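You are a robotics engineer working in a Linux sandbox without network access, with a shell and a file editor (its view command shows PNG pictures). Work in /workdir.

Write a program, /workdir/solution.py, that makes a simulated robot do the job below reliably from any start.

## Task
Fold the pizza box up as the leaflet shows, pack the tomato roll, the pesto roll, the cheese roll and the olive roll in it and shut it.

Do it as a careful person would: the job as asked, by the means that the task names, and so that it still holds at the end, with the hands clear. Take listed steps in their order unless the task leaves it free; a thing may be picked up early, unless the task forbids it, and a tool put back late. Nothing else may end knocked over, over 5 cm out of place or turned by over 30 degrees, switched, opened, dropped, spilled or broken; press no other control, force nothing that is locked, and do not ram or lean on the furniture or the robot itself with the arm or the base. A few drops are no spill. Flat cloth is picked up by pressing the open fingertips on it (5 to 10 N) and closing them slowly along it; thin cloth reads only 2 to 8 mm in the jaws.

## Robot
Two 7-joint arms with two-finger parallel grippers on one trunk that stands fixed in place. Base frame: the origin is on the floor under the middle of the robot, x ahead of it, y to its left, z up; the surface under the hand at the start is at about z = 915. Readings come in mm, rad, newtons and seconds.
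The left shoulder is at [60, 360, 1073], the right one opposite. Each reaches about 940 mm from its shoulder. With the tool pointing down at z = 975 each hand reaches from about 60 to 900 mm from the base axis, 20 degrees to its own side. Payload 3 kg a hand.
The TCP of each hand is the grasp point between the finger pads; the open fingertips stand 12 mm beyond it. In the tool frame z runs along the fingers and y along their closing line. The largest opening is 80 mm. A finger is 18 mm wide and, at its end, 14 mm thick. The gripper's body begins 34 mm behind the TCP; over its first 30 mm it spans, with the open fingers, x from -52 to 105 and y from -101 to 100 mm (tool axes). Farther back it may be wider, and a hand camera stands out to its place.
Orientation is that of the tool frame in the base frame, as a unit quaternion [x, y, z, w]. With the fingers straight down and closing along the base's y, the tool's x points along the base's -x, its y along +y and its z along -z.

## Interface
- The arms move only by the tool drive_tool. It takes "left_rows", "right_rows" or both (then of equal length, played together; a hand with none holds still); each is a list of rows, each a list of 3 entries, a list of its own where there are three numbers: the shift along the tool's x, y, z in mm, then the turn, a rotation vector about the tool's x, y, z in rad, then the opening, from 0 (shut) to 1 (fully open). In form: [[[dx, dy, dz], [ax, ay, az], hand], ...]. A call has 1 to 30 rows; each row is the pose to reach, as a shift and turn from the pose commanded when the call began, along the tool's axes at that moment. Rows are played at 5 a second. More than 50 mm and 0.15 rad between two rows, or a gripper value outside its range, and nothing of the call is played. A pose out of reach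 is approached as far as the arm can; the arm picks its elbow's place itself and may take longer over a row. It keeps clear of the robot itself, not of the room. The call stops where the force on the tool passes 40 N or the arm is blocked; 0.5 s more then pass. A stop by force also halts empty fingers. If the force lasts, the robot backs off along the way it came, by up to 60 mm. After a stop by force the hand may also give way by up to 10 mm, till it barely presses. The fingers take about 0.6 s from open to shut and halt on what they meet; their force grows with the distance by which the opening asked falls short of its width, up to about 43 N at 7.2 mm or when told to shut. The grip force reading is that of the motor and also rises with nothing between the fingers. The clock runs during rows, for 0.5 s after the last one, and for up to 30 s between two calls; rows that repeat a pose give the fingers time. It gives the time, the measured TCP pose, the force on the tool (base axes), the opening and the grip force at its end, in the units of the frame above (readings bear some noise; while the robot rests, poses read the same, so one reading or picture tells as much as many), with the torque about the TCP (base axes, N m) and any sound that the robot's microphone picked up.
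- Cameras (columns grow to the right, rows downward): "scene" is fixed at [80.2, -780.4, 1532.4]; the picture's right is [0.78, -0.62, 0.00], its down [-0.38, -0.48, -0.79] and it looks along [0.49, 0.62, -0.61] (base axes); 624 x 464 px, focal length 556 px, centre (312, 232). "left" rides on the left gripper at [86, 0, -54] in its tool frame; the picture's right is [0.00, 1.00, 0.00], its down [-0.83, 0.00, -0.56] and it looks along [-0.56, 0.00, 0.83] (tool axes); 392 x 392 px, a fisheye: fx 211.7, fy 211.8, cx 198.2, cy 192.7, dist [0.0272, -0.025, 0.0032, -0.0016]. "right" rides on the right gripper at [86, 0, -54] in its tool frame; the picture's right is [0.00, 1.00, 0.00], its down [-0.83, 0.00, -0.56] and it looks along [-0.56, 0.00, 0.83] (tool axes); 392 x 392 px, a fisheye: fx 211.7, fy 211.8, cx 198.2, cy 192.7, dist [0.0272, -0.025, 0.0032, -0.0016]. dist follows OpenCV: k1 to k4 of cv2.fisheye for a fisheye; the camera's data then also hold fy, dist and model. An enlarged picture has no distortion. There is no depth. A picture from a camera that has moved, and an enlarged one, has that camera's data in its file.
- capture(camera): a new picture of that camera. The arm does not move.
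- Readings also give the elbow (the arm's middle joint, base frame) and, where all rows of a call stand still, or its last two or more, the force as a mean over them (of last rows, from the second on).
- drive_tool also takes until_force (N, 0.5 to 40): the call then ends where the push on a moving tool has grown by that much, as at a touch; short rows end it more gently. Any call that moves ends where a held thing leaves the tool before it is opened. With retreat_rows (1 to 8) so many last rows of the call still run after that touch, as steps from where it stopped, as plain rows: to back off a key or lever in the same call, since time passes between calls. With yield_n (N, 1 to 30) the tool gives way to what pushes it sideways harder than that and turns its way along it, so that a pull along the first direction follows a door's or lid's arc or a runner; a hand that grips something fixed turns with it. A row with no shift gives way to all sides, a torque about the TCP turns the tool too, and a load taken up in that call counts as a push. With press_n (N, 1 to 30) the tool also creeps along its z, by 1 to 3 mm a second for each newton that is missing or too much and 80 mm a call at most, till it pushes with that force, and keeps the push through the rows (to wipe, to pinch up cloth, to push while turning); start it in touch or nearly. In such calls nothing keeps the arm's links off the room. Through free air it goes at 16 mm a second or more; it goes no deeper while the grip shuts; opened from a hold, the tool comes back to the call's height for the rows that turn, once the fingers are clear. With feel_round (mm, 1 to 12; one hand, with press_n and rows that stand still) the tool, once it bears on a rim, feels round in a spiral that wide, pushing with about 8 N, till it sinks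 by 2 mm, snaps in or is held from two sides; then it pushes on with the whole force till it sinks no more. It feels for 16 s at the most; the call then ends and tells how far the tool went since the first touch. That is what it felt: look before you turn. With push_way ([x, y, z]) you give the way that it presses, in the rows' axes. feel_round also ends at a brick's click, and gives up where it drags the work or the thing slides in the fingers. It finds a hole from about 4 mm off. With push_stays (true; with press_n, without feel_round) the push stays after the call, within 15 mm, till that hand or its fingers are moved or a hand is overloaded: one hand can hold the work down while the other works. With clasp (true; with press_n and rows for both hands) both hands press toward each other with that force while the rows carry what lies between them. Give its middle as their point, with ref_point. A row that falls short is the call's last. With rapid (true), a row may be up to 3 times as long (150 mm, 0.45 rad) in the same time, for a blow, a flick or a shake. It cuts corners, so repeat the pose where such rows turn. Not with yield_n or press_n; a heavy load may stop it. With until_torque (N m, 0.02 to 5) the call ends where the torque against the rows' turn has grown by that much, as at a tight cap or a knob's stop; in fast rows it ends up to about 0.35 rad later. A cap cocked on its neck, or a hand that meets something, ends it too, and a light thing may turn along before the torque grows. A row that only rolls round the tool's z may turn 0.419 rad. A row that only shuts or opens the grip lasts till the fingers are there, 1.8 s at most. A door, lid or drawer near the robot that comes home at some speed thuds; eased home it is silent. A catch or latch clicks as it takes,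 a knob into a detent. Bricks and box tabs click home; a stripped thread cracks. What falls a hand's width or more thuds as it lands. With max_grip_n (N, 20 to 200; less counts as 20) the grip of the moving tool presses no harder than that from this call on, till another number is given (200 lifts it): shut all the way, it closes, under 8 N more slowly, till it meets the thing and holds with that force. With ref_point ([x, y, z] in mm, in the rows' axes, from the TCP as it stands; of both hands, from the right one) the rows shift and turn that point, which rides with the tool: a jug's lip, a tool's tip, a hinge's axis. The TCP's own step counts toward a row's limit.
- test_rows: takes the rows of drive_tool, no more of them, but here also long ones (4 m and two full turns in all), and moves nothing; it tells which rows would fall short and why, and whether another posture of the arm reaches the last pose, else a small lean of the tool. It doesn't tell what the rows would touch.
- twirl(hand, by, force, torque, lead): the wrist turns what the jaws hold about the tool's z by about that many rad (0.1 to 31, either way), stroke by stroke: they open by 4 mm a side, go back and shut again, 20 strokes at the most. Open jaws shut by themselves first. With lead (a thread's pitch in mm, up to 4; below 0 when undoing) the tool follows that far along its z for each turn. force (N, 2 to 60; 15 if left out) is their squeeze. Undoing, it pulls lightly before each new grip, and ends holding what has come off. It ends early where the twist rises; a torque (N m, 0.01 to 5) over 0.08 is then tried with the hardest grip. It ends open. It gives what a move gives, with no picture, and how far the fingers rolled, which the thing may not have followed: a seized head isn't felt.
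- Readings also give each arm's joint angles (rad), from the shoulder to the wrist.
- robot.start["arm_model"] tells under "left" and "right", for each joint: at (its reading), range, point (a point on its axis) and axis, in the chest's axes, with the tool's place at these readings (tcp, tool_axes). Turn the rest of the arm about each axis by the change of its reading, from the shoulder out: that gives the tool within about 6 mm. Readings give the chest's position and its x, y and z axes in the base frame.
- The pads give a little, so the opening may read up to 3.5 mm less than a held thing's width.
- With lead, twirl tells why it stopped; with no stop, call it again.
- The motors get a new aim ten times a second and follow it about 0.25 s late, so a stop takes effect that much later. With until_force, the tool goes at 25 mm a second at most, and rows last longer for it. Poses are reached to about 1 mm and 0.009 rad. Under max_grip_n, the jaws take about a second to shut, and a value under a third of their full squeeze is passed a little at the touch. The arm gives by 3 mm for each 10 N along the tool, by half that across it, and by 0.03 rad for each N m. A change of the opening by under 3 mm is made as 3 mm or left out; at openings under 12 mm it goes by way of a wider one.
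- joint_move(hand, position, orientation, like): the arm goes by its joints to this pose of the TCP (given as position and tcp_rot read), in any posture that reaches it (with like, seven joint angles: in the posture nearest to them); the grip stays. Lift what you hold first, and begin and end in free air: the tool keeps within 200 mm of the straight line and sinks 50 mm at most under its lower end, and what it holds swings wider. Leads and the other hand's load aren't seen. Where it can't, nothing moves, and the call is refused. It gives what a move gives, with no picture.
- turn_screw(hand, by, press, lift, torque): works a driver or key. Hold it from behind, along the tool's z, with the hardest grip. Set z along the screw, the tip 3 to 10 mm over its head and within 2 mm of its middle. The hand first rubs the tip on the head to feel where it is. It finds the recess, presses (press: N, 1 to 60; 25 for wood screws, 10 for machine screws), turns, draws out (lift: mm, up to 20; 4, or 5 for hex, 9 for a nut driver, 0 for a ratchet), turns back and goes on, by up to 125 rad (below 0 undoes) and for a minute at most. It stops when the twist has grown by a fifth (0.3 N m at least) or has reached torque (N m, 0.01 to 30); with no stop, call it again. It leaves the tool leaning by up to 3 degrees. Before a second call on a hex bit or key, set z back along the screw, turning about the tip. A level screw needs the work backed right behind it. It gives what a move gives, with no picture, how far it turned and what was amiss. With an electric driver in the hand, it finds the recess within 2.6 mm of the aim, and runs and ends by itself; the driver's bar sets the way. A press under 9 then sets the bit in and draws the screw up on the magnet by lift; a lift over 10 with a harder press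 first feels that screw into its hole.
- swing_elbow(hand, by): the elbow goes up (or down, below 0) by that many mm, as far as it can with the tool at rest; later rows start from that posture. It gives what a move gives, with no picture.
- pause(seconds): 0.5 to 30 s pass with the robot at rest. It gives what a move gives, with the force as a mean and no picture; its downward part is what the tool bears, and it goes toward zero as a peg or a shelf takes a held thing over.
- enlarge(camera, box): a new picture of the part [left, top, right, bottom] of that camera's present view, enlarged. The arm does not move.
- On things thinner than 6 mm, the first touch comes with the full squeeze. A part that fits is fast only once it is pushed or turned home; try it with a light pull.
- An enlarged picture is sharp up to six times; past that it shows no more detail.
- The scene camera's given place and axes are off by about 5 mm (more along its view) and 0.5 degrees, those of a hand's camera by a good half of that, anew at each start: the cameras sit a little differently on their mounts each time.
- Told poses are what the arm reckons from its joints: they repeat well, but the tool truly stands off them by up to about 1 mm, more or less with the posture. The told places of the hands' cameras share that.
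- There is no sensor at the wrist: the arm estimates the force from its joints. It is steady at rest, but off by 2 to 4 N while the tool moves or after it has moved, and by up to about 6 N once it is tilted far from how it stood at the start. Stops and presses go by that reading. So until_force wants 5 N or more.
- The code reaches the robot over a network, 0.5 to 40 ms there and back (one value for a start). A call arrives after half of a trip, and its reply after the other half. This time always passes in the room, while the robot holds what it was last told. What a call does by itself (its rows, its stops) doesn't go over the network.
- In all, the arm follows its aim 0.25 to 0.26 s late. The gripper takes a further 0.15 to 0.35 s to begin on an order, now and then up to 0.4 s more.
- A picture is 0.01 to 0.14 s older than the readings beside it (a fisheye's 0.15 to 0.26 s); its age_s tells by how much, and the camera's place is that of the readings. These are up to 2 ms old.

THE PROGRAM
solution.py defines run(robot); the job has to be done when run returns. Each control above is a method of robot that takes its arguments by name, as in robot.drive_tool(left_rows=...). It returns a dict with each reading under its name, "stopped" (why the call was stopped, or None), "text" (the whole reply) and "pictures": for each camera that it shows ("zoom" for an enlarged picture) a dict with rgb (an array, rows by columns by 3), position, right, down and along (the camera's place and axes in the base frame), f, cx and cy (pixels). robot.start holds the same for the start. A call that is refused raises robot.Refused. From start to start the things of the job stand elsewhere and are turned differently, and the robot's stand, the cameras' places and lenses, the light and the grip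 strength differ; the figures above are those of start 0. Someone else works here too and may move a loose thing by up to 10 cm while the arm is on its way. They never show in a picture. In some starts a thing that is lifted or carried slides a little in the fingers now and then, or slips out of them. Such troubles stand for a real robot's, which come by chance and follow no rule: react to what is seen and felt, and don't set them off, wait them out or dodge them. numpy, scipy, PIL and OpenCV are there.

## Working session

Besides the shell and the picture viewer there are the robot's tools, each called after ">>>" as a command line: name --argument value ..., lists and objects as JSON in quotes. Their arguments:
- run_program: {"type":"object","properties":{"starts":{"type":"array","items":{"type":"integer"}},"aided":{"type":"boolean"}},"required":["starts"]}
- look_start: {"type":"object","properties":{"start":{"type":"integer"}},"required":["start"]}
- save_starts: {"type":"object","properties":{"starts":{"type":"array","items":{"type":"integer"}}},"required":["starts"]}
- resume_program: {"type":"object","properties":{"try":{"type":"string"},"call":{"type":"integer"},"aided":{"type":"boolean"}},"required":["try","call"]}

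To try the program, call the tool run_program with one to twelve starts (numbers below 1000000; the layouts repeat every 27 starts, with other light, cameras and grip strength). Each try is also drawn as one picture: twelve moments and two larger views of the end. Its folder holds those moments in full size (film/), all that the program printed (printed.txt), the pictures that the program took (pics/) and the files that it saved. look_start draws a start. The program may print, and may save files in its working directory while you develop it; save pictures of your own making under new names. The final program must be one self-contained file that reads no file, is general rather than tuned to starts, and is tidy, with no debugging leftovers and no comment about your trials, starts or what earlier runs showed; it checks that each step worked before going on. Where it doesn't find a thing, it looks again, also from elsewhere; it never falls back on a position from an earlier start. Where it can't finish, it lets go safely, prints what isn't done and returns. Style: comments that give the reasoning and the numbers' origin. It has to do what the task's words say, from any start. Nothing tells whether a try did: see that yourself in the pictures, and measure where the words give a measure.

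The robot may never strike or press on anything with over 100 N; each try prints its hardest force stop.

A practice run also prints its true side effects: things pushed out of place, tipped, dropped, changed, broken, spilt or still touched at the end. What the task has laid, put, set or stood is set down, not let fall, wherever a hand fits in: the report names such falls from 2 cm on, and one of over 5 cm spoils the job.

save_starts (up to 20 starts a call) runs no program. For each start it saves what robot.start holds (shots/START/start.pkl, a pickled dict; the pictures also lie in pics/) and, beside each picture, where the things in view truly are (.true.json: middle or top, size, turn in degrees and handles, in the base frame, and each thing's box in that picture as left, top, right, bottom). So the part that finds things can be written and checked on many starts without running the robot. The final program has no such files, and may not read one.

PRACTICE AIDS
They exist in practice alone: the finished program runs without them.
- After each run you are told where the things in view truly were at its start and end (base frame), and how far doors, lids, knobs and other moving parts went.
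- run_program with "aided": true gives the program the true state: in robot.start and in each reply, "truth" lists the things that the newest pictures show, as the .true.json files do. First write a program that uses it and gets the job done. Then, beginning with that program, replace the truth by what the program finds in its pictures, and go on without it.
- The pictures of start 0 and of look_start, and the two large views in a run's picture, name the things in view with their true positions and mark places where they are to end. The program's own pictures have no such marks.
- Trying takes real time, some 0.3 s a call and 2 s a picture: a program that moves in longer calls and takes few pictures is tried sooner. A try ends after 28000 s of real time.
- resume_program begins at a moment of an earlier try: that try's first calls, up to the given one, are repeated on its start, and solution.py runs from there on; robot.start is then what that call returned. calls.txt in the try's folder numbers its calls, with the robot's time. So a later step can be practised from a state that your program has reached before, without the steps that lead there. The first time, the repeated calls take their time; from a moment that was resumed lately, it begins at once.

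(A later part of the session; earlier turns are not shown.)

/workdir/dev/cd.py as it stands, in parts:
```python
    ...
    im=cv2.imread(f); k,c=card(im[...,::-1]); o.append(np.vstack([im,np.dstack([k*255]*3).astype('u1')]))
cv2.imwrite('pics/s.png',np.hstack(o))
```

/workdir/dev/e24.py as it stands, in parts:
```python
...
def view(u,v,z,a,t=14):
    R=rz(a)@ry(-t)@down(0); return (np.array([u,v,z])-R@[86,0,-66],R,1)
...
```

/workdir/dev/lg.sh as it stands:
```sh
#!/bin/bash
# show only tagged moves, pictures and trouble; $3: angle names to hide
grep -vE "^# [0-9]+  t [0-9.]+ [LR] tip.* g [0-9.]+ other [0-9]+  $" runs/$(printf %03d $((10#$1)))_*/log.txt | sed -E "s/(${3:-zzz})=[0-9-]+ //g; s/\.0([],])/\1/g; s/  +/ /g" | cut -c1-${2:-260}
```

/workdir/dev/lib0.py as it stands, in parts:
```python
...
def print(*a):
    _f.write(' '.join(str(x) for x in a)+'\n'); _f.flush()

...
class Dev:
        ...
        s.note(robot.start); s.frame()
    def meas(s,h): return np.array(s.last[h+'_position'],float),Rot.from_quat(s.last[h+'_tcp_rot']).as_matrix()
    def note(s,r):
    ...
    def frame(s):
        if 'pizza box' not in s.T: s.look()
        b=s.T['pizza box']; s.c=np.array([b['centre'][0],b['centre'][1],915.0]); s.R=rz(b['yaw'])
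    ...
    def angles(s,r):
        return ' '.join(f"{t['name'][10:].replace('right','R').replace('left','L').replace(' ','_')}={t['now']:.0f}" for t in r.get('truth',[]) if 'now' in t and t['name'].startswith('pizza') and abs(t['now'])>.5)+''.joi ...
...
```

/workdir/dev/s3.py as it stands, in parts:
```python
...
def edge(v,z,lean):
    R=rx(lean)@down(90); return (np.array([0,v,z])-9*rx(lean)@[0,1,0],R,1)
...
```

```bash
cd /workdir; for r in 44 45 46 47 48; do echo == $r; dev/lg.sh $r 200 | grep -vE '^# [0-9]+ \|' | sed -E 's/err \[[^]]*\]//'; done
```

```text
== 44
runs/044_start12/log.txt:box [ 674. -289. 915.] 157.0
runs/044_start12/log.txt:# 2 | box [674, -289, 916] 157.0 tilt 0
runs/044_start12/log.txt:# 4 | box [674, -289, 916] 157.0 tilt 0
runs/044_start12/log.txt:# 6 | box [674, -289, 916] 157.0 tilt 0
runs/044_start12/log.txt:# 9 press t 13.1 R tip [-0.3 59.4 3.1]  F [2.1 1.5 9.5] w 79.9 g 0.0 other 2 
runs/044_start12/log.txt:# 10 drag 10 t 15.4 R tip [-2.2 60.1 3.2]  F [-4.9 0.5 8.9] w 79.9 g 0.0 other 1 
runs/044_start12/log.txt:# 12 | box [648, -289, 916] 160.0 tilt 0
runs/044_start12/log.txt:from [ 674. -289. 915.] 157.0 goal [ 611.5 -284.2 915. ] got [ 648. -289. 915.]
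runs/044_start12/log.txt:# 15 press t 21.7 R tip [ 1.7 60.3 3.3]  F [1.3 2.3 6.8] w 79.9 g 0.0 other 1 
runs/044_start12/log.txt:# 16 drag 6 t 23.6 R tip [ 2.2 59.7 3.1]  F [-1.2 0.8 5.6] w 79.9 g 0.1 other 1 
runs/044_start12/log.txt:# 18 | box [642, -287, 916] 161.0 tilt 0
runs/044_start12/log.txt:from [ 648. -289. 915.] 160.0 goal [ 611.5 -284.2 915. ] got [ 642. -287. 915.]
runs/044_start12/log.txt:# 21 press t 29.9 R tip [-0.1 60.3 3.2]  F [ 3.7 1.4 13. ] w 79.9 g 0.0 other 3 
runs/044_start12/log.txt:# 22 drag 14 t 31.8 R tip [-3.3 60.2 3.1]  F [-4.4 -0.9 14.2] w 79.9 g 0.1 other 1 
runs/044_start12/log.txt:# 24 | box [638, -287, 916] 162.0 tilt 0
runs/044_start12/log.txt:from [ 642. -287. 915.] 161.0 goal [ 611.5 -284.2 915. ] got [ 638. -287. 915.]
runs/044_start12/log.txt:# 25 t 36.2 L tip [ 73.1 -244.8 234.3]  F [ 0.7 -0.4 0.1] w 79.9 g 0.1 R tip [-18.6 330.3 187.9] err [0. 0. 0.] F [-0.1 0.6 0. ] w 79.9 g 0.1 other 1 ['left hand
runs/044_start12/log.txt:# 26 | box [638, -287, 916] 162.0 tilt 0
runs/044_start12/log.txt:# 27 | box [638, -287, 916] 162.0 tilt 0
runs/044_start12/log.txt:# 28 | box [638, -287, 916] 162.0 tilt 0
runs/044_start3/log.txt:box [ 621. -218. 915.] -170.0
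runs/044_start3/log.txt:# 2 | box [621, -218, 916] -170.0 tilt 0
runs/044_start3/log.txt:# 4 | box [621, -218, 916] -170.0 tilt 0
runs/044_start3/log.txt:# 6 | box [621, -218, 916] -170.0 tilt 0
runs/044_start3/log.txt:# 9 press t 13.5 R tip [-0.5 59.9 3.4]  F [ 0.2 -0.7 10.5] w 79.9 g 0.1 other 2 
runs/044_start3/log.txt:# 10 drag 10 t 17.5 R tip [-2.8 59.4 3.3]  F [-6.3 -0.8 8.8] w 79.9 g 0.1 other 2 
runs/044_start3/log.txt:# 12 | box [513, -218, 916] -171.0 tilt 0
runs/044_start3/log.txt:from [ 621. -218. 915.] 190.0 goal [ 461.5 -217.1 915. ] got [ 513. -218. 915.]
runs/044_start3/log.txt:# 15 press t 23.8 R tip [ 2.4 60.1 3.1]  F [ 1.4 -1.3 7. ] w 80.1 g 0.1 other 2 
runs/044_start3/log.txt:# 16 drag 6 t 25.8 R tip [ 1.5 60.3 3.3]  F [-6.4 0.7 7.6] w 80.1 g 0.0 other 2 
runs/044_start3/log.txt:# 18 | box [479, -218, 916] -172.0 tilt 0
runs/044_start3/log.txt:from [ 513. -218. 915.] 189.0 goal [ 461.5 -217.1 915. ] got [ 479. -218. 915.]
runs/044_start3/log.txt:# 21 press t 32.2 R tip [ 0.9 60.2 3.2]  F [ 1. 1.3 13.4] w 80.1 g 0.0 other 2 
runs/044_start3/log.txt:# 22 drag 14 t 33.4 R tip [-2.8 59.6 3.3]  F [-8.7 -0.3 12.1] w 79.9 g 0.0 other 1 
runs/044_start3/log.txt:# 24 | box [464, -218, 916] -174.0 tilt 0
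runs/044_start3/log.txt:from [ 479. -218. 915.] 188.0 goal [ 461.5 -217.1 915. ] got [ 464. -218. 915.]
runs/044_start3/log.txt:# 26 | box [464, -218, 916] -174.0 tilt 0
runs/044_start3/log.txt:# 28 | box [464, -218, 916] -174.0 tilt 0
runs/044_start6/log.txt:box [ 534. -223. 915.] 176.0
runs/044_start6/log.txt:# 2 | box [534, -223, 916] 176.0 tilt 0
runs/044_start6/log.txt:# 4 | box [534, -223, 916] 176.0 tilt 0
runs/044_start6/log.txt:# 6 | box [534, -223, 916] 176.0 tilt 0
runs/044_start6/log.txt:# 9 press t 13.3 R tip [-0.5 59.7 3.5]  F [ 4.2 0.7 10.5] w 80.1 g 0.1 other 1 
runs/044_start6/log.txt:# 10 drag 10 t 17.2 R tip [-3.9 58.9 3.3]  F [-5.6 -0.2 12.1] w 80.1 g 0.1 other 1 
runs/044_start6/log.txt:# 12 | box [413, -220, 917] 178.0 tilt 0
runs/044_start6/log.txt:from [ 534. -223. 915.] 176.0 goal [ 361.5 -222.9 915. ] got [ 413. -220. 915.]
runs/044_start6/log.txt:# 15 press t 23.4 R tip [ 3.4 61.3 3.2]  F [2.4 1.2 6.4] w 79.8 g 0.0 other 2 
runs/044_start6/log.txt:# 16 drag 6 t 24.9 R tip [ 1.9 60.8 3.4]  F [-4.5 -0.6 6.1] w 79.8 g 0.0 other 2 
runs/044_start6/log.txt:# 18 | box [388, -221, 916] 178.0 tilt 0
runs/044_start6/log.txt:from [ 413. -220. 915.] 178.0 goal [ 361.5 -222.9 915. ] got [ 388. -221. 915.]
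runs/044_start6/log.txt:# 21 press t 31.1 R tip [ 1.9 59.8 3.1]  F [ 4.2 2.8 13. ] w 79.8 g 0.0 other 1 
runs/044_start6/log.txt:# 22 drag 14 t 32.2 R tip [-2.3 59.4 3.4]  F [-6.9 -0. 12.1] w 79.8 g 0.1 other 2 
runs/044_start6/log.txt:# 24 | box [371, -222, 916] 179.0 tilt 0
runs/044_start6/log.txt:from [ 388. -221. 915.] 178.0 goal [ 361.5 -222.9 915. ] got [ 371. -222. 915.]
runs/044_start6/log.txt:# 26 | box [371, -222, 916] 179.0 tilt 0
runs/044_start6/log.txt:# 28 | box [371, -222, 916] 179.0 tilt 0
runs/044_start7/log.txt:box [715. -87. 915.] 150.0
runs/044_start7/log.txt:# 2 | box [715, -87, 916] 150.0 tilt 0
runs/044_start7/log.txt:# 4 | box [715, -87, 916] 150.0 tilt 0
runs/044_start7/log.txt:# 6 | box [715, -87, 916] 150.0 tilt 0
runs/044_start7/log.txt:# 9 press t 13.4 R tip [-0.4 59.7 2.6]  F [2.5 4.5 9.3] w 80.0 g 0.1 other 1 
runs/044_start7/log.txt:# 10 drag 10 t 16.2 R tip [-3.1 59.7 2.4]  F [-4.8 0.7 8.4] w 80.0 g 0.0 other 1 
runs/044_start7/log.txt:# 12 | box [669, -85, 916] 155.0 tilt 0
runs/044_start7/log.txt:from [715. -87. 915.] 150.0 goal [611.5 -79. 915. ] got [669. -85. 915.]
runs/044_start7/log.txt:# 15 press t 22.5 R tip [ 2.3 60.7 2.6]  F [1.4 4.8 6.7] w 79.8 g 0.0 other 0 
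runs/044_start7/log.txt:# 16 drag 6 t 24.8 R tip [ 1.1 59.9 2.5]  F [-2.6 1.9 5. ] w 80.0 g 0.0 other 1 
runs/044_start7/log.txt:# 18 | box [646, -83, 917] 157.0 tilt 0
runs/044_start7/log.txt:from [669. -85. 915.] 155.0 goal [611.5 -79. 915. ] got [646. -83. 915.]
runs/044_start7/log.txt:# 21 press t 31.1 R tip [ 1.7 60.8 2.2]  F [ 3.9 3.6 15.1] w 79.9 g 0.1 other 1 
runs/044_start7/log.txt:# 22 drag 14 t 33.4 R tip [-1. 59.1 2.7]  F [-4.6 -0.9 13. ] w 79.8 g 0.2 other 1 
runs/044_start7/log.txt:# 24 | box [643, -84, 916] 158.0 tilt 0
runs/044_start7/log.txt:from [646. -83. 915.] 157.0 goal [611.5 -79. 915. ] got [643. -84. 915.]
runs/044_start7/log.txt:# 25 t 37.6 L tip [ 7.9 -157.1 202.2]  F [-2.1 0.4 0. ] w 80.0 g 0.0 R tip [-19. 331.4 187.5] err [0. 0. 0.] F [ 0.8 1.6 -2.5] w 80.0 g 0.0 other 2 ['left hand ou
runs/044_start7/log.txt:# 26 | box [643, -84, 916] 158.0 tilt 0
runs/044_start7/log.txt:# 27 | box [643, -84, 916] 158.0 tilt 0
runs/044_start7/log.txt:# 28 | box [643, -84, 916] 158.0 tilt 0
runs/044_start8/log.txt:box [ 728. -338. 915.] -165.0
runs/044_start8/log.txt:# 1 t 2.5 R tip [ -7.3 73.5 217. ]  F [ 0.3 -1.4 1.4] w 79.9 g 0.0 other 1 ['right hand out of reach, approached as far as the arm can: row 7 (row 7: the arm is s
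runs/044_start8/log.txt:# 2 | box [728, -338, 916] -165.0 tilt 0
runs/044_start8/log.txt:# 3 | box [728, -338, 916] -165.0 tilt 0
runs/044_start8/log.txt:# 4 | box [728, -338, 916] -165.0 tilt 0
== 45
== 46
== 47
== 48grep: runs/045_*/log.txt: No such file or directory
grep: runs/046_*/log.txt: No such file or directory
grep: runs/047_*/log.txt: No such file or directory
grep: runs/048_*/log.txt: No such file or directory
```

```bash
mkdir -p /workdir/src; cd /workdir
cat > src/a_model.py <<'E'
"""Fold a pizza box up from its flat blank, pack four rolls in it and shut it.

Folded card springs back to a little over half of the angle it was bent to, so every
panel is bent well past its final angle.  One hand holds the box while the other folds.

All poses are written in the box's frame, in mm and degrees: the origin is on the counter
under the middle of the base, u points to the side nearer the robot, v points to the lid
(the robot's right) and z points up.  The hand cameras tell where that frame is.
"""
from typing import NamedTuple

import cv2
import numpy as np
from scipy.optimize import least_squares
from scipy.spatial.transform import Rotation


class Trouble(Exception):
    """A step has not worked; the text tells what was seen or felt."""


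# ------------------------------------------------------------------------------ geometry

TABLE = 915.0    # height of the counter, from the task
X, Y, Z = np.eye(3)


def turn(axis, degrees):
    return Rotation.from_rotvec(np.radians(degrees) * np.asarray(axis, float)).as_matrix()


def ray(degrees):
    """Unit vector of a plane, at an angle to its first axis."""
    return np.array([np.cos(np.radians(degrees)), np.sin(np.radians(degrees))])


def unit(vectors):
    return vectors / np.maximum(np.linalg.norm(vectors, axis=-1, keepdims=True), 1e-9)


def wrap(degrees):
    return (degrees + 180) % 360 - 180


def span(first, last, step):
    """Even steps of at most `step` from first to last, both included."""
    return np.linspace(first, last, int(np.ceil(abs(last - first) / step - 1e-9)) + 1)


class Frame(NamedTuple):
    """A place and a heading on the counter, in the robot's base frame."""
    x: float
    y: float
    yaw: float

    @property
    def axes(self):
        return turn(Z, self.yaw)

    def to_room(self, points):
        return np.asarray(points, float) @ self.axes.T + [self.x, self.y, TABLE]

    def from_room(self, points):
        return (np.asarray(points, float) - [self.x, self.y, TABLE]) @ self.axes

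    def moved(self, u, v, yaw=0.0):
        return Frame(*self.to_room([u, v, 0])[:2], self.yaw + yaw)


# ------------------------------------------------------------------------------- the box
# Sizes are those of the die-cut blank, measured in rectified pictures to about 0.5 mm.

MID = 1.5        # half the card's thickness: the creases hinge at this height
SIDE = 86.5      # u of the side creases
END = 91.5       # v of the back crease, -v of the front crease
EAR = 88.0       # v of the ears' creases
WALL = 48.0      # from crease to crease up the front and back walls
WALL_TOP = 7.0   # the strip between the front wall and the inner wall
INNER = 47.5     # the inner wall, without its tabs
LID = 173.0      # from the lid's crease to the flap's
WING = 81.5      # u of the wings' creases
FLAP = 39.0      # depth of the flap and the wings
LID_ROOT = END + WALL
LID_END = LID_ROOT + LID
NEAR, FAR, BACK, FRONT = 1, -1, 1, -1    # signs of u and v


def cut_panels():
    """name: (parent, way out from the crease, the crease's distance that way, outline)."""
    def strip(*half):
        return [*half, *[(-u, v) for u, v in half[::-1]]]

    top, inner = -LID_ROOT, -LID_ROOT - WALL_TOP
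    panels = {
        "base": (None, X, 0, strip((SIDE, -END), (SIDE, END))),
        "front": ("base", -Y, END, strip((87, -END), (87, top))),
        "top": ("front", -Y, -top, strip((84, top), (84, inner))),
        "inner": ("top", -Y, -inner, strip((82.5, inner), (80, inner - INNER))),
        "back": ("base", Y, END, strip((86, END), (86, LID_ROOT))),
        "lid": ("back", Y, LID_ROOT, strip((WING, LID_ROOT), (WING, LID_END))),
        "flap": ("lid", Y, LID_END, strip((77, LID_END), (65, LID_END + FLAP))),
    }
    wing = [(145, 0), (147, 9), (153, 17), (162, 24), (175, 32), (190, 39), (290, 39), (305, 0)]
    for s in NEAR, FAR:
        side = [(SIDE, -EAR), (134, -EAR), (134, EAR), (SIDE, EAR)]
        panels["side", s] = ("base", s * X, SIDE, [(s * u, v) for u, v in side])
        panels["wing", s] = ("lid", s * X, WING, [(s * (WING + h), v) for v, h in wing])
        for t, end in (BACK, 142), (FRONT, 146):
            ear = [(89, EAR), (89, end), (122.5, end), (132.5, end - 20), (132.5, EAR)]
            panels["ear", s, t] = (("side", s), t * Y, EAR, [(s * u, t * v) for u, v in ear])
    return panels


PANELS = cut_panels()


def rim_of(outline, pitch=6.0):
    """Points round an outline in the card's middle plane, with the outline's direction."""
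    corners = np.c_[outline, np.full(len(outline), MID)]
    points, along = [], []
    for a, b in zip(corners, np.roll(corners, -1, 0)):
        count = max(1, round(np.linalg.norm(b - a) / pitch))
        points += [a + (b - a) * (i + 0.5) / count for i in range(count)]
        along += [unit(b - a)] * count
    return np.array(points), np.array(along)


RIMS = {name: rim_of(panel[3]) for name, panel in PANELS.items()}


def folded(angles):
    """Turn and shift that take each panel from the flat blank to these crease angles."""
    places = {None: (np.eye(3), np.zeros(3))}
    for name, (parent, out, distance, _) in PANELS.items():
        axes, shift = places[parent]
        fold, hinge = turn(np.cross(out, Z), angles.get(name, 0)), out * distance + MID * Z
        places[name] = (axes @ fold, shift + axes @ (hinge - fold @ hinge))
    del places[None]
    return places


def rim_points(angles):
    """All rim points of the folded box, the rims' directions and the panels' normals."""
    parts = [(RIMS[name][0] @ axes.T + shift, RIMS[name][1] @ axes.T,
              np.tile(axes[:, 2], (len(RIMS[name][0]), 1)))
             for name, (axes, shift) in folded(angles).items()]
    return [np.vstack(column) for column in zip(*parts)]


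E
cat > src/b_vision.py <<'E'
# -------------------------------------------------------------------------------- vision
# Hue is (log G/R, log B/G), counted from that of the gripper's white body, which is in every
# hand picture.  It hardly changes with light or shade: card reads (-0.3, -0.55) and the wooden
# counter (-0.5, -1.05), each within about 0.05.

CARD_HUE, CARD_HUE_SPREAD = (-0.31, -0.55), (0.14, 0.17)
MOUNT_ERROR = np.array([2, 2, 2, 0.25, 0.25, 0.25])    # mm and degrees, from the task


class View:
    """A picture of a hand camera.  `mount` is the shift and turn by which that camera truly
    sits off its told place, in its own axes."""

    def __init__(self, picture, mount):
        self.lens, self.mount = picture, mount
        self.rgb = picture["rgb"].astype(np.float32)
        self.told_axes = np.column_stack([picture[k] for k in ("right", "down", "along")])
        self.white = np.median(self.rgb[365:385, 170:230].reshape(-1, 3), axis=0)

    def place(self, mount=None):
        mount = self.mount if mount is None else mount
        return (self.lens["position"] + self.told_axes @ mount[:3],
                self.told_axes @ turn(mount[3:], 1))

    def project(self, points, mount=None):
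        position, axes = self.place(mount)
        seen = (points - position) @ axes
        off_axis = np.minimum(np.arctan2(np.hypot(seen[..., 0], seen[..., 1]), seen[..., 2]), 1.6)
        radius = off_axis * np.polyval([*self.lens["dist"][::-1], 1], off_axis ** 2)
        return (unit(seen[..., :2]) * radius[..., None] * [self.lens["f"], self.lens["fy"]]
                + [self.lens["cx"], self.lens["cy"]])

    def shows(self, pixels):
        """Whether pixels are inside the lens's circle and above the fingers."""
        x, y = pixels[..., 0], pixels[..., 1]
        inside = np.hypot(x - self.lens["cx"], y - self.lens["cy"]) < 212
        return inside & (x > 6) & (x < 385) & (y > 6) & (y < 243)

    def colour(self, pixels):
        grid = pixels.reshape(len(pixels), -1, 2).astype(np.float32)
        return cv2.remap(self.rgb, grid, None, cv2.INTER_LINEAR).reshape(*pixels.shape[:-1], 3)

    def hue(self, rgb):
        return np.diff(np.log(rgb + 2) - np.log(self.white + 2), axis=-1)

    def cardness(self, rgb):
        return np.exp(-0.5 * (((self.hue(rgb) - CARD_HUE) / CARD_HUE_SPREAD) ** 2).sum(-1))

    def from_above(self, frame, us, vs, z):
        """The level plane at height z, resampled on a grid: colours, and where it is seen."""
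        grid = np.stack([*np.meshgrid(us, vs, indexing="ij"), np.full((len(us), len(vs)), z)], -1)
        pixels = self.project(frame.to_room(grid))
        return self.colour(pixels), self.shows(pixels)


def shadow_of(pixels, shape):
    """Mask of what the box covers, from its rim points' pixels."""
    mask = np.zeros(shape, np.uint8)
    ends = np.cumsum([len(rim[0]) for rim in RIMS.values()])[:-1]
    for outline in np.split(np.round(pixels * 8).astype(np.int32), ends):
        cv2.fillPoly(mask, [outline], 1, shift=3)
    return mask


class Contour:
    """The box's outer contour as a view should show it, matched to the edges it does show."""

    def __init__(self, view, frame, angles, search):
        points, along, normal = rim_points(angles)
        pixels = view.project(frame.to_room(points))
        tangent = unit(view.project(frame.to_room(points + along)) - pixels)
        out = tangent[:, ::-1] * [1, -1]
        mask = shadow_of(pixels, view.rgb.shape[:2])

        def covered(where):
            x, y = np.clip(np.round(where).astype(int), 0, len(mask) - 1).T
            return mask[y, x].astype(int)

        outward = covered(pixels - 3 * out) - covered(pixels + 3 * out)
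        self.index = np.flatnonzero((outward != 0) & view.shows(pixels))
        self.view, self.out = view, (out * outward[:, None])[self.index]
        # Of the card's two faces, the one that stands farther out makes the contour.
        bulge = (view.project(frame.to_room(points + normal)) - pixels)[self.index]
        self.face = MID * np.sign((bulge * self.out).sum(1))[:, None]
        self.edge = self.pixels(frame, points, normal)
        self.clear = np.zeros(len(self.index), bool)
        if len(self.index):
            self.match(tangent[self.index], search)

    def pixels(self, frame, points, normal, mount=None):
        on_face = points[self.index] + self.face * normal[self.index]
        return self.view.project(frame.to_room(on_face), mount)

    def match(self, tangent, search):
        """Across the contour, take the steepest change that has card inside and none outside."""
        steps = np.arange(-search - 3, search + 3.1, 0.5)
        lines = self.edge[:, None] + steps[:, None] * self.out[:, None]
        rgb = np.mean([self.view.colour(lines + k * tangent[:, None]) for k in span(-2, 2, 1)], 0)
        card = self.view.cardness((rgb[:, :-2] + rgb[:, 1:-1] + rgb[:, 2:]) / 3)
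        contrast = np.clip(card[:, :-10] - card[:, 10:], 0, 1)
        slope = np.linalg.norm(np.sqrt(rgb[:, 7:-5]) - np.sqrt(rgb[:, 5:-7]), axis=-1)
        score = contrast * slope
        best = np.clip(score.argmax(1), 1, score.shape[1] - 2)
        rows = np.arange(len(best))[:, None]
        near = best[:, None] + [-1, 0, 1]
        weight = score[rows, near] ** 2 + 1e-9
        self.edge = self.edge + self.out * ((steps[6:-6][near] * weight).sum(1)
                                            / weight.sum(1))[:, None]
        self.clear = contrast[rows[:, 0], best] > 0.3

    def misses(self, frame, points, normal, mount=None):
        """Pixels by which the model stands off the clear edges."""
        off = self.pixels(frame, points, normal, mount) - self.edge
        return (off * self.out).sum(1)[self.clear]


class Fit(NamedTuple):
    frame: Frame
    angles: dict
    mount: np.ndarray
    share: float    # how much of the expected contour was found in its place
    doubt: float    # mm by which the base's corners might be off, for a pixel of noise


def fit_box(views, frame, angles, free=(), calibrate=False):
    """Fit the box's place to its contour in some views of one camera; with it the angles of
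    the `free` creases, and the camera's mount if the views allow to `calibrate`."""
    def unpack(p):
        bent = {**angles, **dict(zip(free, p[3:]))}
        return Frame(*p[:3]), bent, p[-6:] if calibrate else views[0].mount

    def misses(p, contours):
        place, bent, mount = unpack(p)
        points, _, normal = rim_points(bent)
        return np.concatenate([c.misses(place, points, normal, mount) for c in contours])

    def cost(p, contours):
        return np.r_[misses(p, contours), (p - start) / leeway]

    # The leeway only keeps what the views don't show from drifting.
    start = np.r_[frame, [angles.get(name, 0) for name in free], np.zeros(6 * calibrate)]
    leeway = np.r_[20, 20, 10, np.full(len(free), 20), MOUNT_ERROR[:6 * calibrate]]
    p = start
    for search in 12, 6, 3, 3:
        place, bent, mount = unpack(p)
        contours = [Contour(View(v.lens, mount), place, bent, search) for v in views]
        result = least_squares(cost, p, args=(contours,), loss="cauchy", f_scale=search / 4,
                               x_scale=leeway, max_nfev=8)
        p = result.x
    found = np.sum(np.abs(misses(p, contours)) < 1.5)
    spread = np.diag(np.linalg.inv(result.jac.T @ result.jac + np.diag(leeway ** -2.0)))
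    doubt = np.sqrt(spread[:3] @ [1, 1, np.radians(END) ** 2])
    return Fit(*unpack(p), found / max(1, sum(len(c.index) for c in contours)), doubt)


def search_box(view, frame, angles, reach, yaws):
    """Coarse place of the box within `reach` of a guess: where its shape, laid on the counter
    as this view would see it, has card just inside its border and none just outside."""
    cell, half = 4.0, 400
    grid = np.arange(-half - reach, half + reach + 1, cell)
    rgb, seen = view.from_above(frame, grid, grid, 2 * MID)
    card = cv2.medianBlur(view.cardness(rgb).astype(np.float32), 3)
    evidence = ((card - 0.4) * seen).astype(np.float32)
    eye = frame.from_room(view.place()[0])
    best = (-np.inf, frame)
    for yaw in yaws:
        points = rim_points(angles)[0] @ turn(Z, yaw).T
        flat = eye + (points - eye) * ((eye[2] - 2 * MID) / np.maximum(eye[2] - points[:, 2:], 20))
        size = int(2 * half / cell) + 1
        mask = shadow_of((flat[:, 1::-1] + half) / cell, (size, size)).astype(np.float32)
        score = cv2.matchTemplate(evidence, mask - cv2.blur(mask, (11, 11)), cv2.TM_CCORR)
        _, peak, _, (column, row) = cv2.minMaxLoc(score)
        if peak > best[0]:
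            best = (peak, frame.moved(row * cell - reach, column * cell - reach, yaw))
    return best[1]


E
cat > dev/tv.py <<'E'
import sys,glob,json,time,pickle
exec(open('src/a_model.py').read()+open('src/b_vision.py').read())
np.set_printoptions(precision=2,suppress=True,linewidth=200)
def load(f,mount=np.zeros(6)):
    C=json.load(open(f[:-4]+'.json')); C={k:np.array(v) if isinstance(v,list) else v for k,v in C.items()}; C['rgb']=cv2.imread(f)[...,::-1]; return View(C,mount)
def draw(v,fit,k=2):
    im=cv2.resize(v.rgb[...,::-1].astype('u1'),None,fx=k,fy=k,interpolation=cv2.INTER_CUBIC); v=View(v.lens,fit.mount); c=Contour(v,fit.frame,fit.angles,3); P,_,N=rim_points(fit.angles)
    for p in v.project(fit.frame.to_room(P)): cv2.circle(im,tuple(((p+.5)*k-.5).round().astype(int).tolist()),0,(255,200,0),-1)
    for p,ok in zip(c.edge,c.clear): cv2.circle(im,tuple(((p+.5)*k-.5).round().astype(int).tolist()),1,(0,255,0) if ok else (0,0,255),-1)
    return im[:260*k]
def truth(n):
    return [t for c in('scene','left','right') for t in json.load(open(f'shots/{n}/pics/000_{c}.true.json'))['things'] if t['name']=='pizza box'][0]
E
cat > dev/t1.py <<'E'
exec(open('dev/tv.py').read())
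for n in range(14):
    b=truth(n); v=load(f'shots/{n}/pics/000_right.png'); t=time.process_time()
    g=search_box(v,Frame(600,-200,180),{},300,span(-176,180,4)); t1=time.process_time(); f=fit_box([v],g,{})
    print(n,np.array(g)-[*b['centre'][:2],b['yaw']%360],np.array(f.frame)-[*b['centre'][:2],b['yaw']%360],round(f.share,2),round(f.doubt,2),round(t1-t,1),round(time.process_time()-t1,1))
ims=[]
for n in 3,6,7,12:
    b=truth(n); V=[load(f) for f in sorted(glob.glob(f'runs/044_start{n}/pics/*right.png'))[1:4]]; g=Frame(*b['centre'][:2],b['yaw'])
    for v in V: f=fit_box([v],g,{}); print('  ',np.array(f.frame)-g,round(f.share,2))
    f=fit_box(V,g,{},calibrate=True); print(n,np.array(f.frame)-g,f.mount,f.share,f.doubt)
    for v in V: q=fit_box([View(v.lens,f.mount)],g,{}); print('     ',np.array(q.frame)-g,round(q.share,2))
    ims.append(draw(V[0],f))
cv2.imwrite('pics/s.png',np.vstack([np.hstack(ims[:2]),np.hstack(ims[2:])]))
E
python3 dev/t1.py
```

```text
0 [ 4.  0. -2.] [ 2.01  1.63 -0.43] 0.98 0.45 0.4 0.1
1 [-1. -3. -1.] [-0.63 -1.71  0.14] 0.91 0.7 0.4 0.1
2 [-4. -2. -2.] [-2.7  -3.69 -0.26] 0.94 0.54 0.4 0.1
3 [-1. -2.  2.] [ 1.24 -0.61  0.23] 0.98 0.49 0.4 0.1
4 [ 3. -1. -2.] [ 0.03 -2.45 -0.3 ] 0.96 0.51 0.4 0.1
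5 [-5. -6.  0.] [-4.79 -4.31 -0.09] 0.96 0.57 0.4 0.1
6 [ 2. -1.  0.] [ 3.62 -1.75 -0.25] 0.88 0.49 0.4 0.1
7 [-3. -1.  2.] [ 0.85 -2.7   0.35] 0.98 0.46 0.4 0.1
8 [-4.  2.  1.] [-5.63  4.22  0.07] 0.7 0.79 0.4 0.1
9 [-1. -3. -1.] [-2.86 -2.44  0.21] 0.95 0.52 0.4 0.1
10 [2. 0. 1.] [ 0.11 -1.47  0.58] 0.76 0.69 0.4 0.1
11 [ 0. -4. -2.] [-3.76 -7.18 -0.36] 0.64 0.7 0.4 0.1
12 [ 2. -3. -1.] [-0.55 -1.32  0.44] 0.95 0.43 0.4 0.1
13 [-4. -5. -1.] [-5.27 -4.11  0.04] 0.98 0.42 0.4 0.1
   [1.93 0.03 0.22] 0.98
   [-0.65  1.67  0.26] 0.9
   [ 1.77 -1.02  0.29] 0.9
3 [-0.59 -0.71  0.5 ] [ 0.09 -1.3  -1.55  0.08  0.03 -0.25] 0.9512937595129376 0.5229010819395192
      [-0.48 -0.82  0.47] 0.98
      [-0.56 -0.73  0.47] 0.93
      [-0.69 -0.61  0.53] 0.93
   [ 2.86 -2.34 -0.26] 0.94
   [ 4.5   1.68 -0.47] 0.98
   [ 2.75 -2.65 -0.27] 0.86
6 [ 1.53  0.29 -0.37] [ 2.18 -0.72 -2.65  0.05  0.02  0.08] 0.9894419306184012 0.48200163067575097
      [ 1.49  0.12 -0.33] 1.0
      [ 1.81  0.4  -0.5 ] 0.98
      [ 1.54  0.46 -0.34] 0.98
   [ 0.13 -2.42  0.37] 0.92
   [ 2.   -0.02  0.3 ] 0.94
   [-0.97 -2.06  0.31] 0.87
7 [-0.67  0.11  0.54] [ 2.79 -1.24  0.86  0.13 -0.12 -0.24] 0.9046898638426626 0.5436643167514783
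      [-0.64  0.2   0.56] 0.97
      [-0.53  0.04  0.47] 0.94
      [-0.86 -0.08  0.56] 0.86
   [-1.29 -1.26  0.41] 0.95
   [ 0.83 -1.06  0.29] 0.93
   [-1.66 -0.09  0.41] 0.91
12 [-0.58  0.13  0.55] [ 1.66  0.83  0.49  0.1  -0.01 -0.16] 0.9487951807228916 0.49447627953029655
      [-0.69 -0.13  0.57] 0.95
      [-0.39  0.07  0.43] 0.93
      [-0.42  0.55  0.59] 0.92
```

View /workdir/pics/s.png

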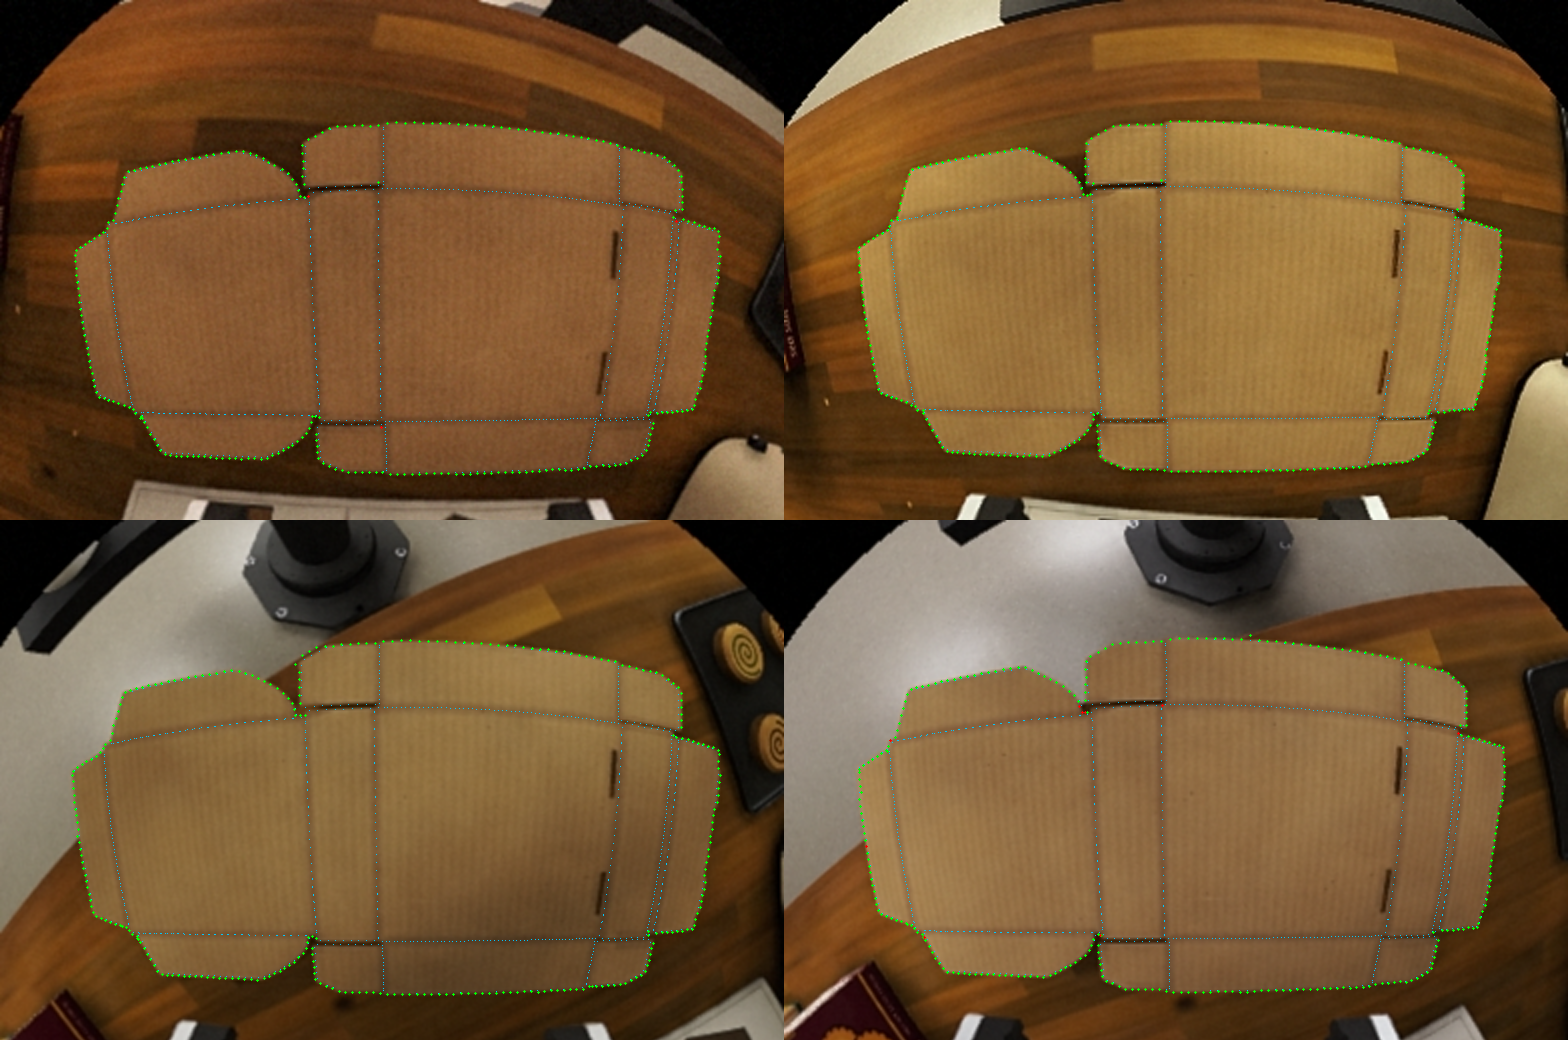

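```bash
cd /workdir; cat > dev/t2.py <<'E'
exec(open('dev/tv.py').read())
F=Frame(0,0,0); rows=[]
for f,cs in (('runs/043_start0/pics/270_left.png',[(637,67),(634,151),(553,64),(550,147)]),('runs/043_start0/pics/331_left.png',[(579,-160),(513,-161),(578,-94),(513,-93)]),('shots/3/pics/000_left.png',[(484,189),(455,110),(563,160),(534,81)])):
    v=load(f); o=[]
    for c in cs:
        g=np.arange(-36,36,.25); rgb,_=v.from_above(F,g+c[0],g+c[1],23.5); o.append(rgb[...,::-1])
    rows.append(np.hstack(o))
cv2.imwrite('pics/s.png',np.clip(np.vstack(rows)*1.3,0,255))
v=load('runs/043_start0/pics/331_left.png'); g=np.arange(-22,22,.5); rgb,_=v.from_above(F,g+513,g-93,23); I=np.log(rgb[...,0]+2); I-=I.mean()
for p in np.arange(5,9,.25):
    b=[]
    for s in 1,-1:
        k=np.arange(-16,16.1,.5); a,c=np.meshgrid(k,k,indexing='ij'); r=np.hypot(a,c); K=np.exp(1j*(2*np.pi*r/p+s*np.arctan2(c,a)))*(r<16)
        b.append(np.hypot(cv2.matchTemplate(I,K.real.astype('f4'),cv2.TM_CCORR),cv2.matchTemplate(I,K.imag.astype('f4'),cv2.TM_CCORR)).max()/(r<16).sum())
    print(p,np.array(b))
E
python3 dev/t2.py
```

```text
5.0 [0.05 0.08]
5.25 [0.06 0.1 ]
5.5 [0.08 0.13]
5.75 [0.09 0.16]
6.0 [0.1  0.19]
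6.25 [0.11 0.21]
6.5 [0.12 0.24]
6.75 [0.13 0.25]
7.0 [0.14 0.26]
7.25 [0.14 0.27]
7.5 [0.15 0.27]
7.75 [0.15 0.28]
8.0 [0.15 0.28]
8.25 [0.15 0.27]
8.5 [0.15 0.27]
8.75 [0.15 0.26][ WARN:0@0.367] global loadsave.cpp:1063 imwrite_ Unsupported depth image for selected encoder is fallbacked to CV_8U.
```

View /workdir/pics/s.png

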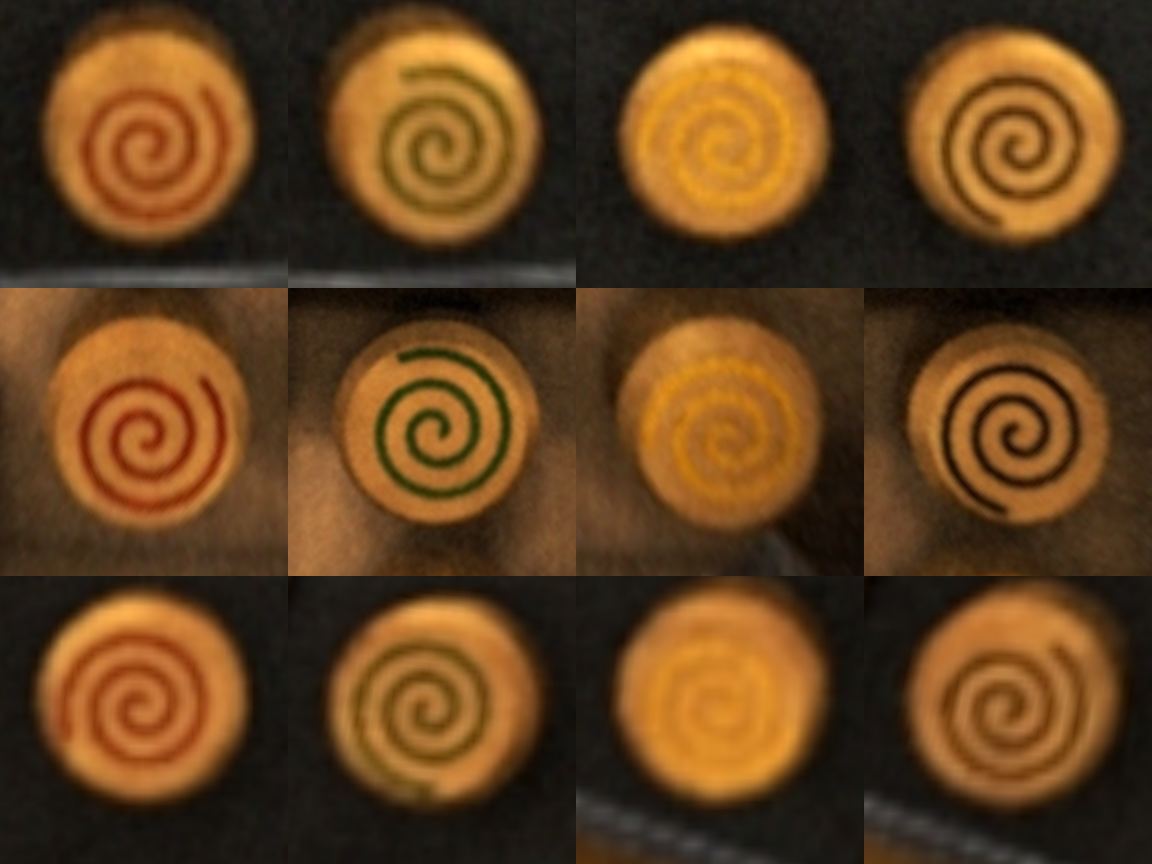

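```bash
cd /workdir; cat > src/c_things.py <<'E'
def gauge_crease(view, frame, angles, name, candidates):
    """The angle of one crease, told by where its panel's outer cut edge lies, and how plainly
    that edge shows.  A cut through corrugated card is a row of light and dark flutes, unlike
    any fold line or shadow."""
    _, out, _, outline = PANELS[name]
    if name[0] == "ear":    # it is the ear's long edge that faces up
        first, last = np.c_[outline[-2:], [MID, MID]]
    else:
        corners = np.c_[outline, np.full(len(outline), MID)]
        first, last = corners[np.argsort(corners @ out)[-2:]]
    distance = span(2, np.linalg.norm(last - first) - 2, 0.5)
    edge = first + distance[:, None] * unit(last - first)
    flutes = np.exp(2j * np.pi * distance / FLUTE) * np.hanning(len(distance))
    strength = []
    for angle in candidates:
        axes, shift = folded({**angles, name: angle})[name]
        pixels = view.project(frame.to_room(edge @ axes.T + shift))
        seen = view.shows(pixels)
        light = np.log(view.colour(pixels)[:, 0] + 8)
        ripple = (light - np.median(light)) * seen
        strength.append(abs(ripple @ flutes) / np.abs(flutes).sum())
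    best = int(np.argmax(strength))
    return float(candidates[best]), strength[best]


def find_counter(view, around):
    """The counter's front edge near a place, as a frame on it whose u points out over the
    drop; None unless it shows along 25 cm.  Wood has little blue; floor and doors are grey."""
    cell, best = 2.0, (125, None)
    us, vs = np.arange(-150, 420, cell), np.arange(-450, 450, cell)
    for yaw in span(172, 188, 0.5):
        line = Frame(around.x, around.y, yaw)
        rgb, seen = view.from_above(line, us, vs, 0.0)
        grey = np.clip((view.hue(rgb)[..., 1] + 0.8) / 0.5, 0, 1)
        rise = ((grey[4:] - grey[:-4]) * (seen[4:] & seen[:-4])).sum(1)
        rise = np.convolve(rise, [0.25, 0.5, 0.25], "same")
        if rise.max() > best[0]:
            best = (rise.max(), line.moved(us[rise.argmax() + 2], 0))
    return best[1]


# A roll is 52 mm across and 20 high, with its filling in a spiral on top.  By how much that
# spiral ripples the logarithms of red, green and blue tells the four apart.
SPIRAL_PITCH, SPIRAL_RADIUS = 7.7, 18
FILLINGS = {"tomato": (0.3, 0.7, 0.65), "pesto": (0.75, 0.4, 0.5),
            "cheese": (-0.15, -0.2, 0.95), "olive": (0.6, 0.6, 0.5)}


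class Roll(NamedTuple):
    filling: str
    place: np.ndarray    # x, y in the robot's base frame
    clarity: float


def find_rolls(view, around, reach, top=24.0):
    """The rolls within `reach` of a place (x, y), the clearest first."""
    grid = np.arange(-reach - SPIRAL_RADIUS, reach + SPIRAL_RADIUS + 1.0)
    rgb, seen = view.from_above(Frame(*around[:2], 0), grid, grid, top)
    x, y = np.mgrid[-SPIRAL_RADIUS:SPIRAL_RADIUS + 1, -SPIRAL_RADIUS:SPIRAL_RADIUS + 1]
    disc = (np.hypot(x, y) <= SPIRAL_RADIUS) / np.sum(np.hypot(x, y) <= SPIRAL_RADIUS)
    spiral = disc * np.exp(1j * (2 * np.pi * np.hypot(x, y) / SPIRAL_PITCH - np.arctan2(y, x)))

    def average(image, weights):
        return cv2.filter2D(image, -1, np.ascontiguousarray(weights))

    light = np.log(rgb.astype(float) + 8)
    light = cv2.GaussianBlur(light, (0, 0), 0.8) - cv2.GaussianBlur(light, (0, 0), 3.0)
    ripple = average(light, spiral.real) + 1j * average(light, spiral.imag)
    # The share of the local pattern that is such a spiral, whichever way it is turned.
    clarity = 2 * (np.abs(ripple) ** 2).sum(-1) / (average(light ** 2, disc).sum(-1) + 1e-4)
    clarity *= average(seen.astype(float), disc) > 0.9
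    rolls = []
    while clarity.max() > 0.3:
        i, j = np.unravel_index(clarity.argmax(), clarity.shape)
        filling = max(FILLINGS, key=lambda k: abs(ripple[i, j] @ unit(np.array(FILLINGS[k]))))
        rolls.append(Roll(filling, np.array(around[:2]) + [grid[i], grid[j]], clarity[i, j]))
        if DEBUG: print(rolls[-1], (ripple[i,j]*np.exp(-1j*np.angle(ripple[i,j,2]))).real/np.linalg.norm(ripple[i,j]))
        clarity[np.hypot(*np.meshgrid(grid - grid[i], grid - grid[j], indexing="ij")) < 40] = 0
    return rolls


E
sed -i "s#^exec(open('src/a_model.py').*#DEBUG=0; FLUTE=7; exec(open('src/a_model.py').read()+open('src/b_vision.py').read()+open('src/c_things.py').read())#" dev/tv.py
cat > dev/t3.py <<'E'
exec(open('dev/tv.py').read())
for n,xe in (3,385),(6,285),(7,535),(12,535):
    b=truth(n); V=[load(f) for f in sorted(glob.glob(f'runs/044_start{n}/pics/*right.png'))[1:5]]; g=Frame(*b['centre'][:2],b['yaw']); f=fit_box(V[:3],g,{},calibrate=True)
    t=time.process_time(); print(n,xe,[(lambda c: c and np.array(c)[[0,2]])(find_counter(View(v.lens,f.mount),g)) for v in V],time.process_time()-t)
DEBUG=1
for n in 0,3,8,11,12:
    print(n,[(t['name'][:3],t['centre'][:2]) for t in json.load(open(f'shots/{n}/pics/000_left.true.json'))['things'] if 'roll' in t['name']]); find_rolls(load(f'shots/{n}/pics/000_left.png'),(600,100),300)
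for f in '270','331','285','314': print(f); find_rolls(load(f'runs/043_start0/pics/{f}_left.png'),(560,0),300)
E
python3 dev/t3.py | sed 's/np.float64//; s/array//g; s/Roll(filling=//'
python3 - <<'E'
import os; os.chdir('/workdir'); exec(open('dev/tv.py').read())
v=load('runs/043_start0/pics/331_left.png'); F=Frame(547,-127,180); f=fit_box([v],F,{('side',1):89,('side',-1):89,'front':89.5,'top':80,'inner':99,'back':34}); print(f.frame,f.share)
d=np.arange(-80,80,.25)
for u in np.arange(85,91,.5):
    l=np.log(v.colour(v.project(f.frame.to_room(np.c_[d*0+u,d,d*0+49])))[:,0]+8); l-=l.mean(); P=np.arange(4,14,.05); s=[abs(l@np.exp(2j*np.pi*d/p))/len(d) for p in P]; print(u,round(P[np.argmax(s)],2),round(max(s),2),end='; ')
E
```

```text
3 385 [None, None, None, ([383.01, 180.5 ])] 2.76920231
6 285 [None, ([290., 180.]), None, ([286., 180.])] 3.1199563100000005
7 535 [([535., 180.]), None, None, ([535., 180.])] 2.9819123199999993
12 535 [([536.01, 180.5 ]), None, None, None] 2.820496126
0 [('tom', [637.0, 67.0]), ('pes', [634.0, 151.0]), ('che', [553.0, 64.0]), ('oli', [550.0, 147.0])]
'tomato', place=([548., 149.]), clarity=(0.890734097288832)) [0.33 0.44 0.83]
'tomato', place=([632., 152.]), clarity=(0.8219899014456133)) [0.33 0.39 0.86]
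'tomato', place=([635.,  68.]), clarity=(0.7322771639536875)) [0.22 0.43 0.88]
3 [('tom', [484.0, 189.0]), ('pes', [455.0, 110.0]), ('che', [563.0, 160.0]), ('oli', [534.0, 81.0])]
'tomato', place=([481., 188.]), clarity=(0.8956752838833126)) [0.26 0.5  0.83]
'tomato', place=([452., 109.]), clarity=(0.8849802013239235)) [0.37 0.41 0.84]
'tomato', place=([531.,  81.]), clarity=(0.8443541330145485)) [0.3  0.43 0.85]
'olive', place=([559., 159.]), clarity=(0.32923307829243775)) [0.45 0.59 0.63]
8 [('tom', [745.0, -30.0]), ('pes', [752.0, 54.0]), ('che', [661.0, -23.0]), ('oli', [668.0, 61.0])]
'tomato', place=([670.,  63.]), clarity=(0.8894082025827746)) [0.34 0.45 0.83]
'tomato', place=([753.,  56.]), clarity=(0.6467995433622359)) [0.32 0.39 0.86]
'tomato', place=([747., -27.]), clarity=(0.5746761243494051)) [0.22 0.44 0.87]
11 [('tom', [585.0, 199.0]), ('pes', [613.0, 279.0]), ('che', [506.0, 227.0]), ('oli', [533.0, 306.0])]
'tomato', place=([536., 302.]), clarity=(0.8345600582494435)) [0.35 0.44 0.83]
'tomato', place=([615., 274.]), clarity=(0.7304329523750585)) [0.32 0.38 0.87]
'tomato', place=([587., 195.]), clarity=(0.7275385097205945)) [0.23 0.44 0.87]
12 [('tom', [664.0, 23.0]), ('pes', [748.0, 27.0]), ('che', [660.0, 107.0]), ('oli', [744.0, 111.0])]
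'tomato', place=([667.,  17.]), clarity=(0.6077295809512807)) [0.28 0.48 0.83]
'tomato', place=([748., 105.]), clarity=(0.5608441954368446)) [0.34 0.46 0.82]
'tomato', place=([752.,  20.]), clarity=(0.4529211169649569)) [0.32 0.41 0.85]
270
'tomato', place=([550., 150.]), clarity=(0.8653959724693868)) [0.38 0.48 0.79]
'cheese', place=([553.,  65.]), clarity=(0.48804849365379244)) [-0.35 -0.44  0.79]
331
'olive', place=([513., -91.]), clarity=(0.874075356353324)) [0.49 0.56 0.66]
'tomato', place=([ 580., -160.]), clarity=(0.8628444861015061)) [0.23 0.55 0.8 ]
'pesto', place=([ 512., -160.]), clarity=(0.8234632569513431)) [0.58 0.39 0.72]
285
'tomato', place=([ 578., -159.]), clarity=(0.896284870674925)) [0.23 0.59 0.77]
314
'olive', place=([ 514., -161.]), clarity=(0.8572636929409702)) [0.48 0.41 0.77]
'cheese', place=([579., -93.]), clarity=(0.7131614867886595)) [-0.16 -0.17  0.97]
Frame(x=np.float64(545.1926712670376), y=np.float64(-120.18564827826795), yaw=np.float64(179.61620426768945)) 0.6811594202898551
85.0 4.0 0.02; 85.5 4.0 0.04; 86.0 4.0 0.06; 86.5 4.0 0.09; 87.0 8.05 0.09; 87.5 8.05 0.26; 88.0 8.05 0.21; 88.5 8.05 0.09; 89.0 8.05 0.03; 89.5 7.6 0.01; 90.0 13.65 0.01; 90.5 13.95 0.01; 
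```

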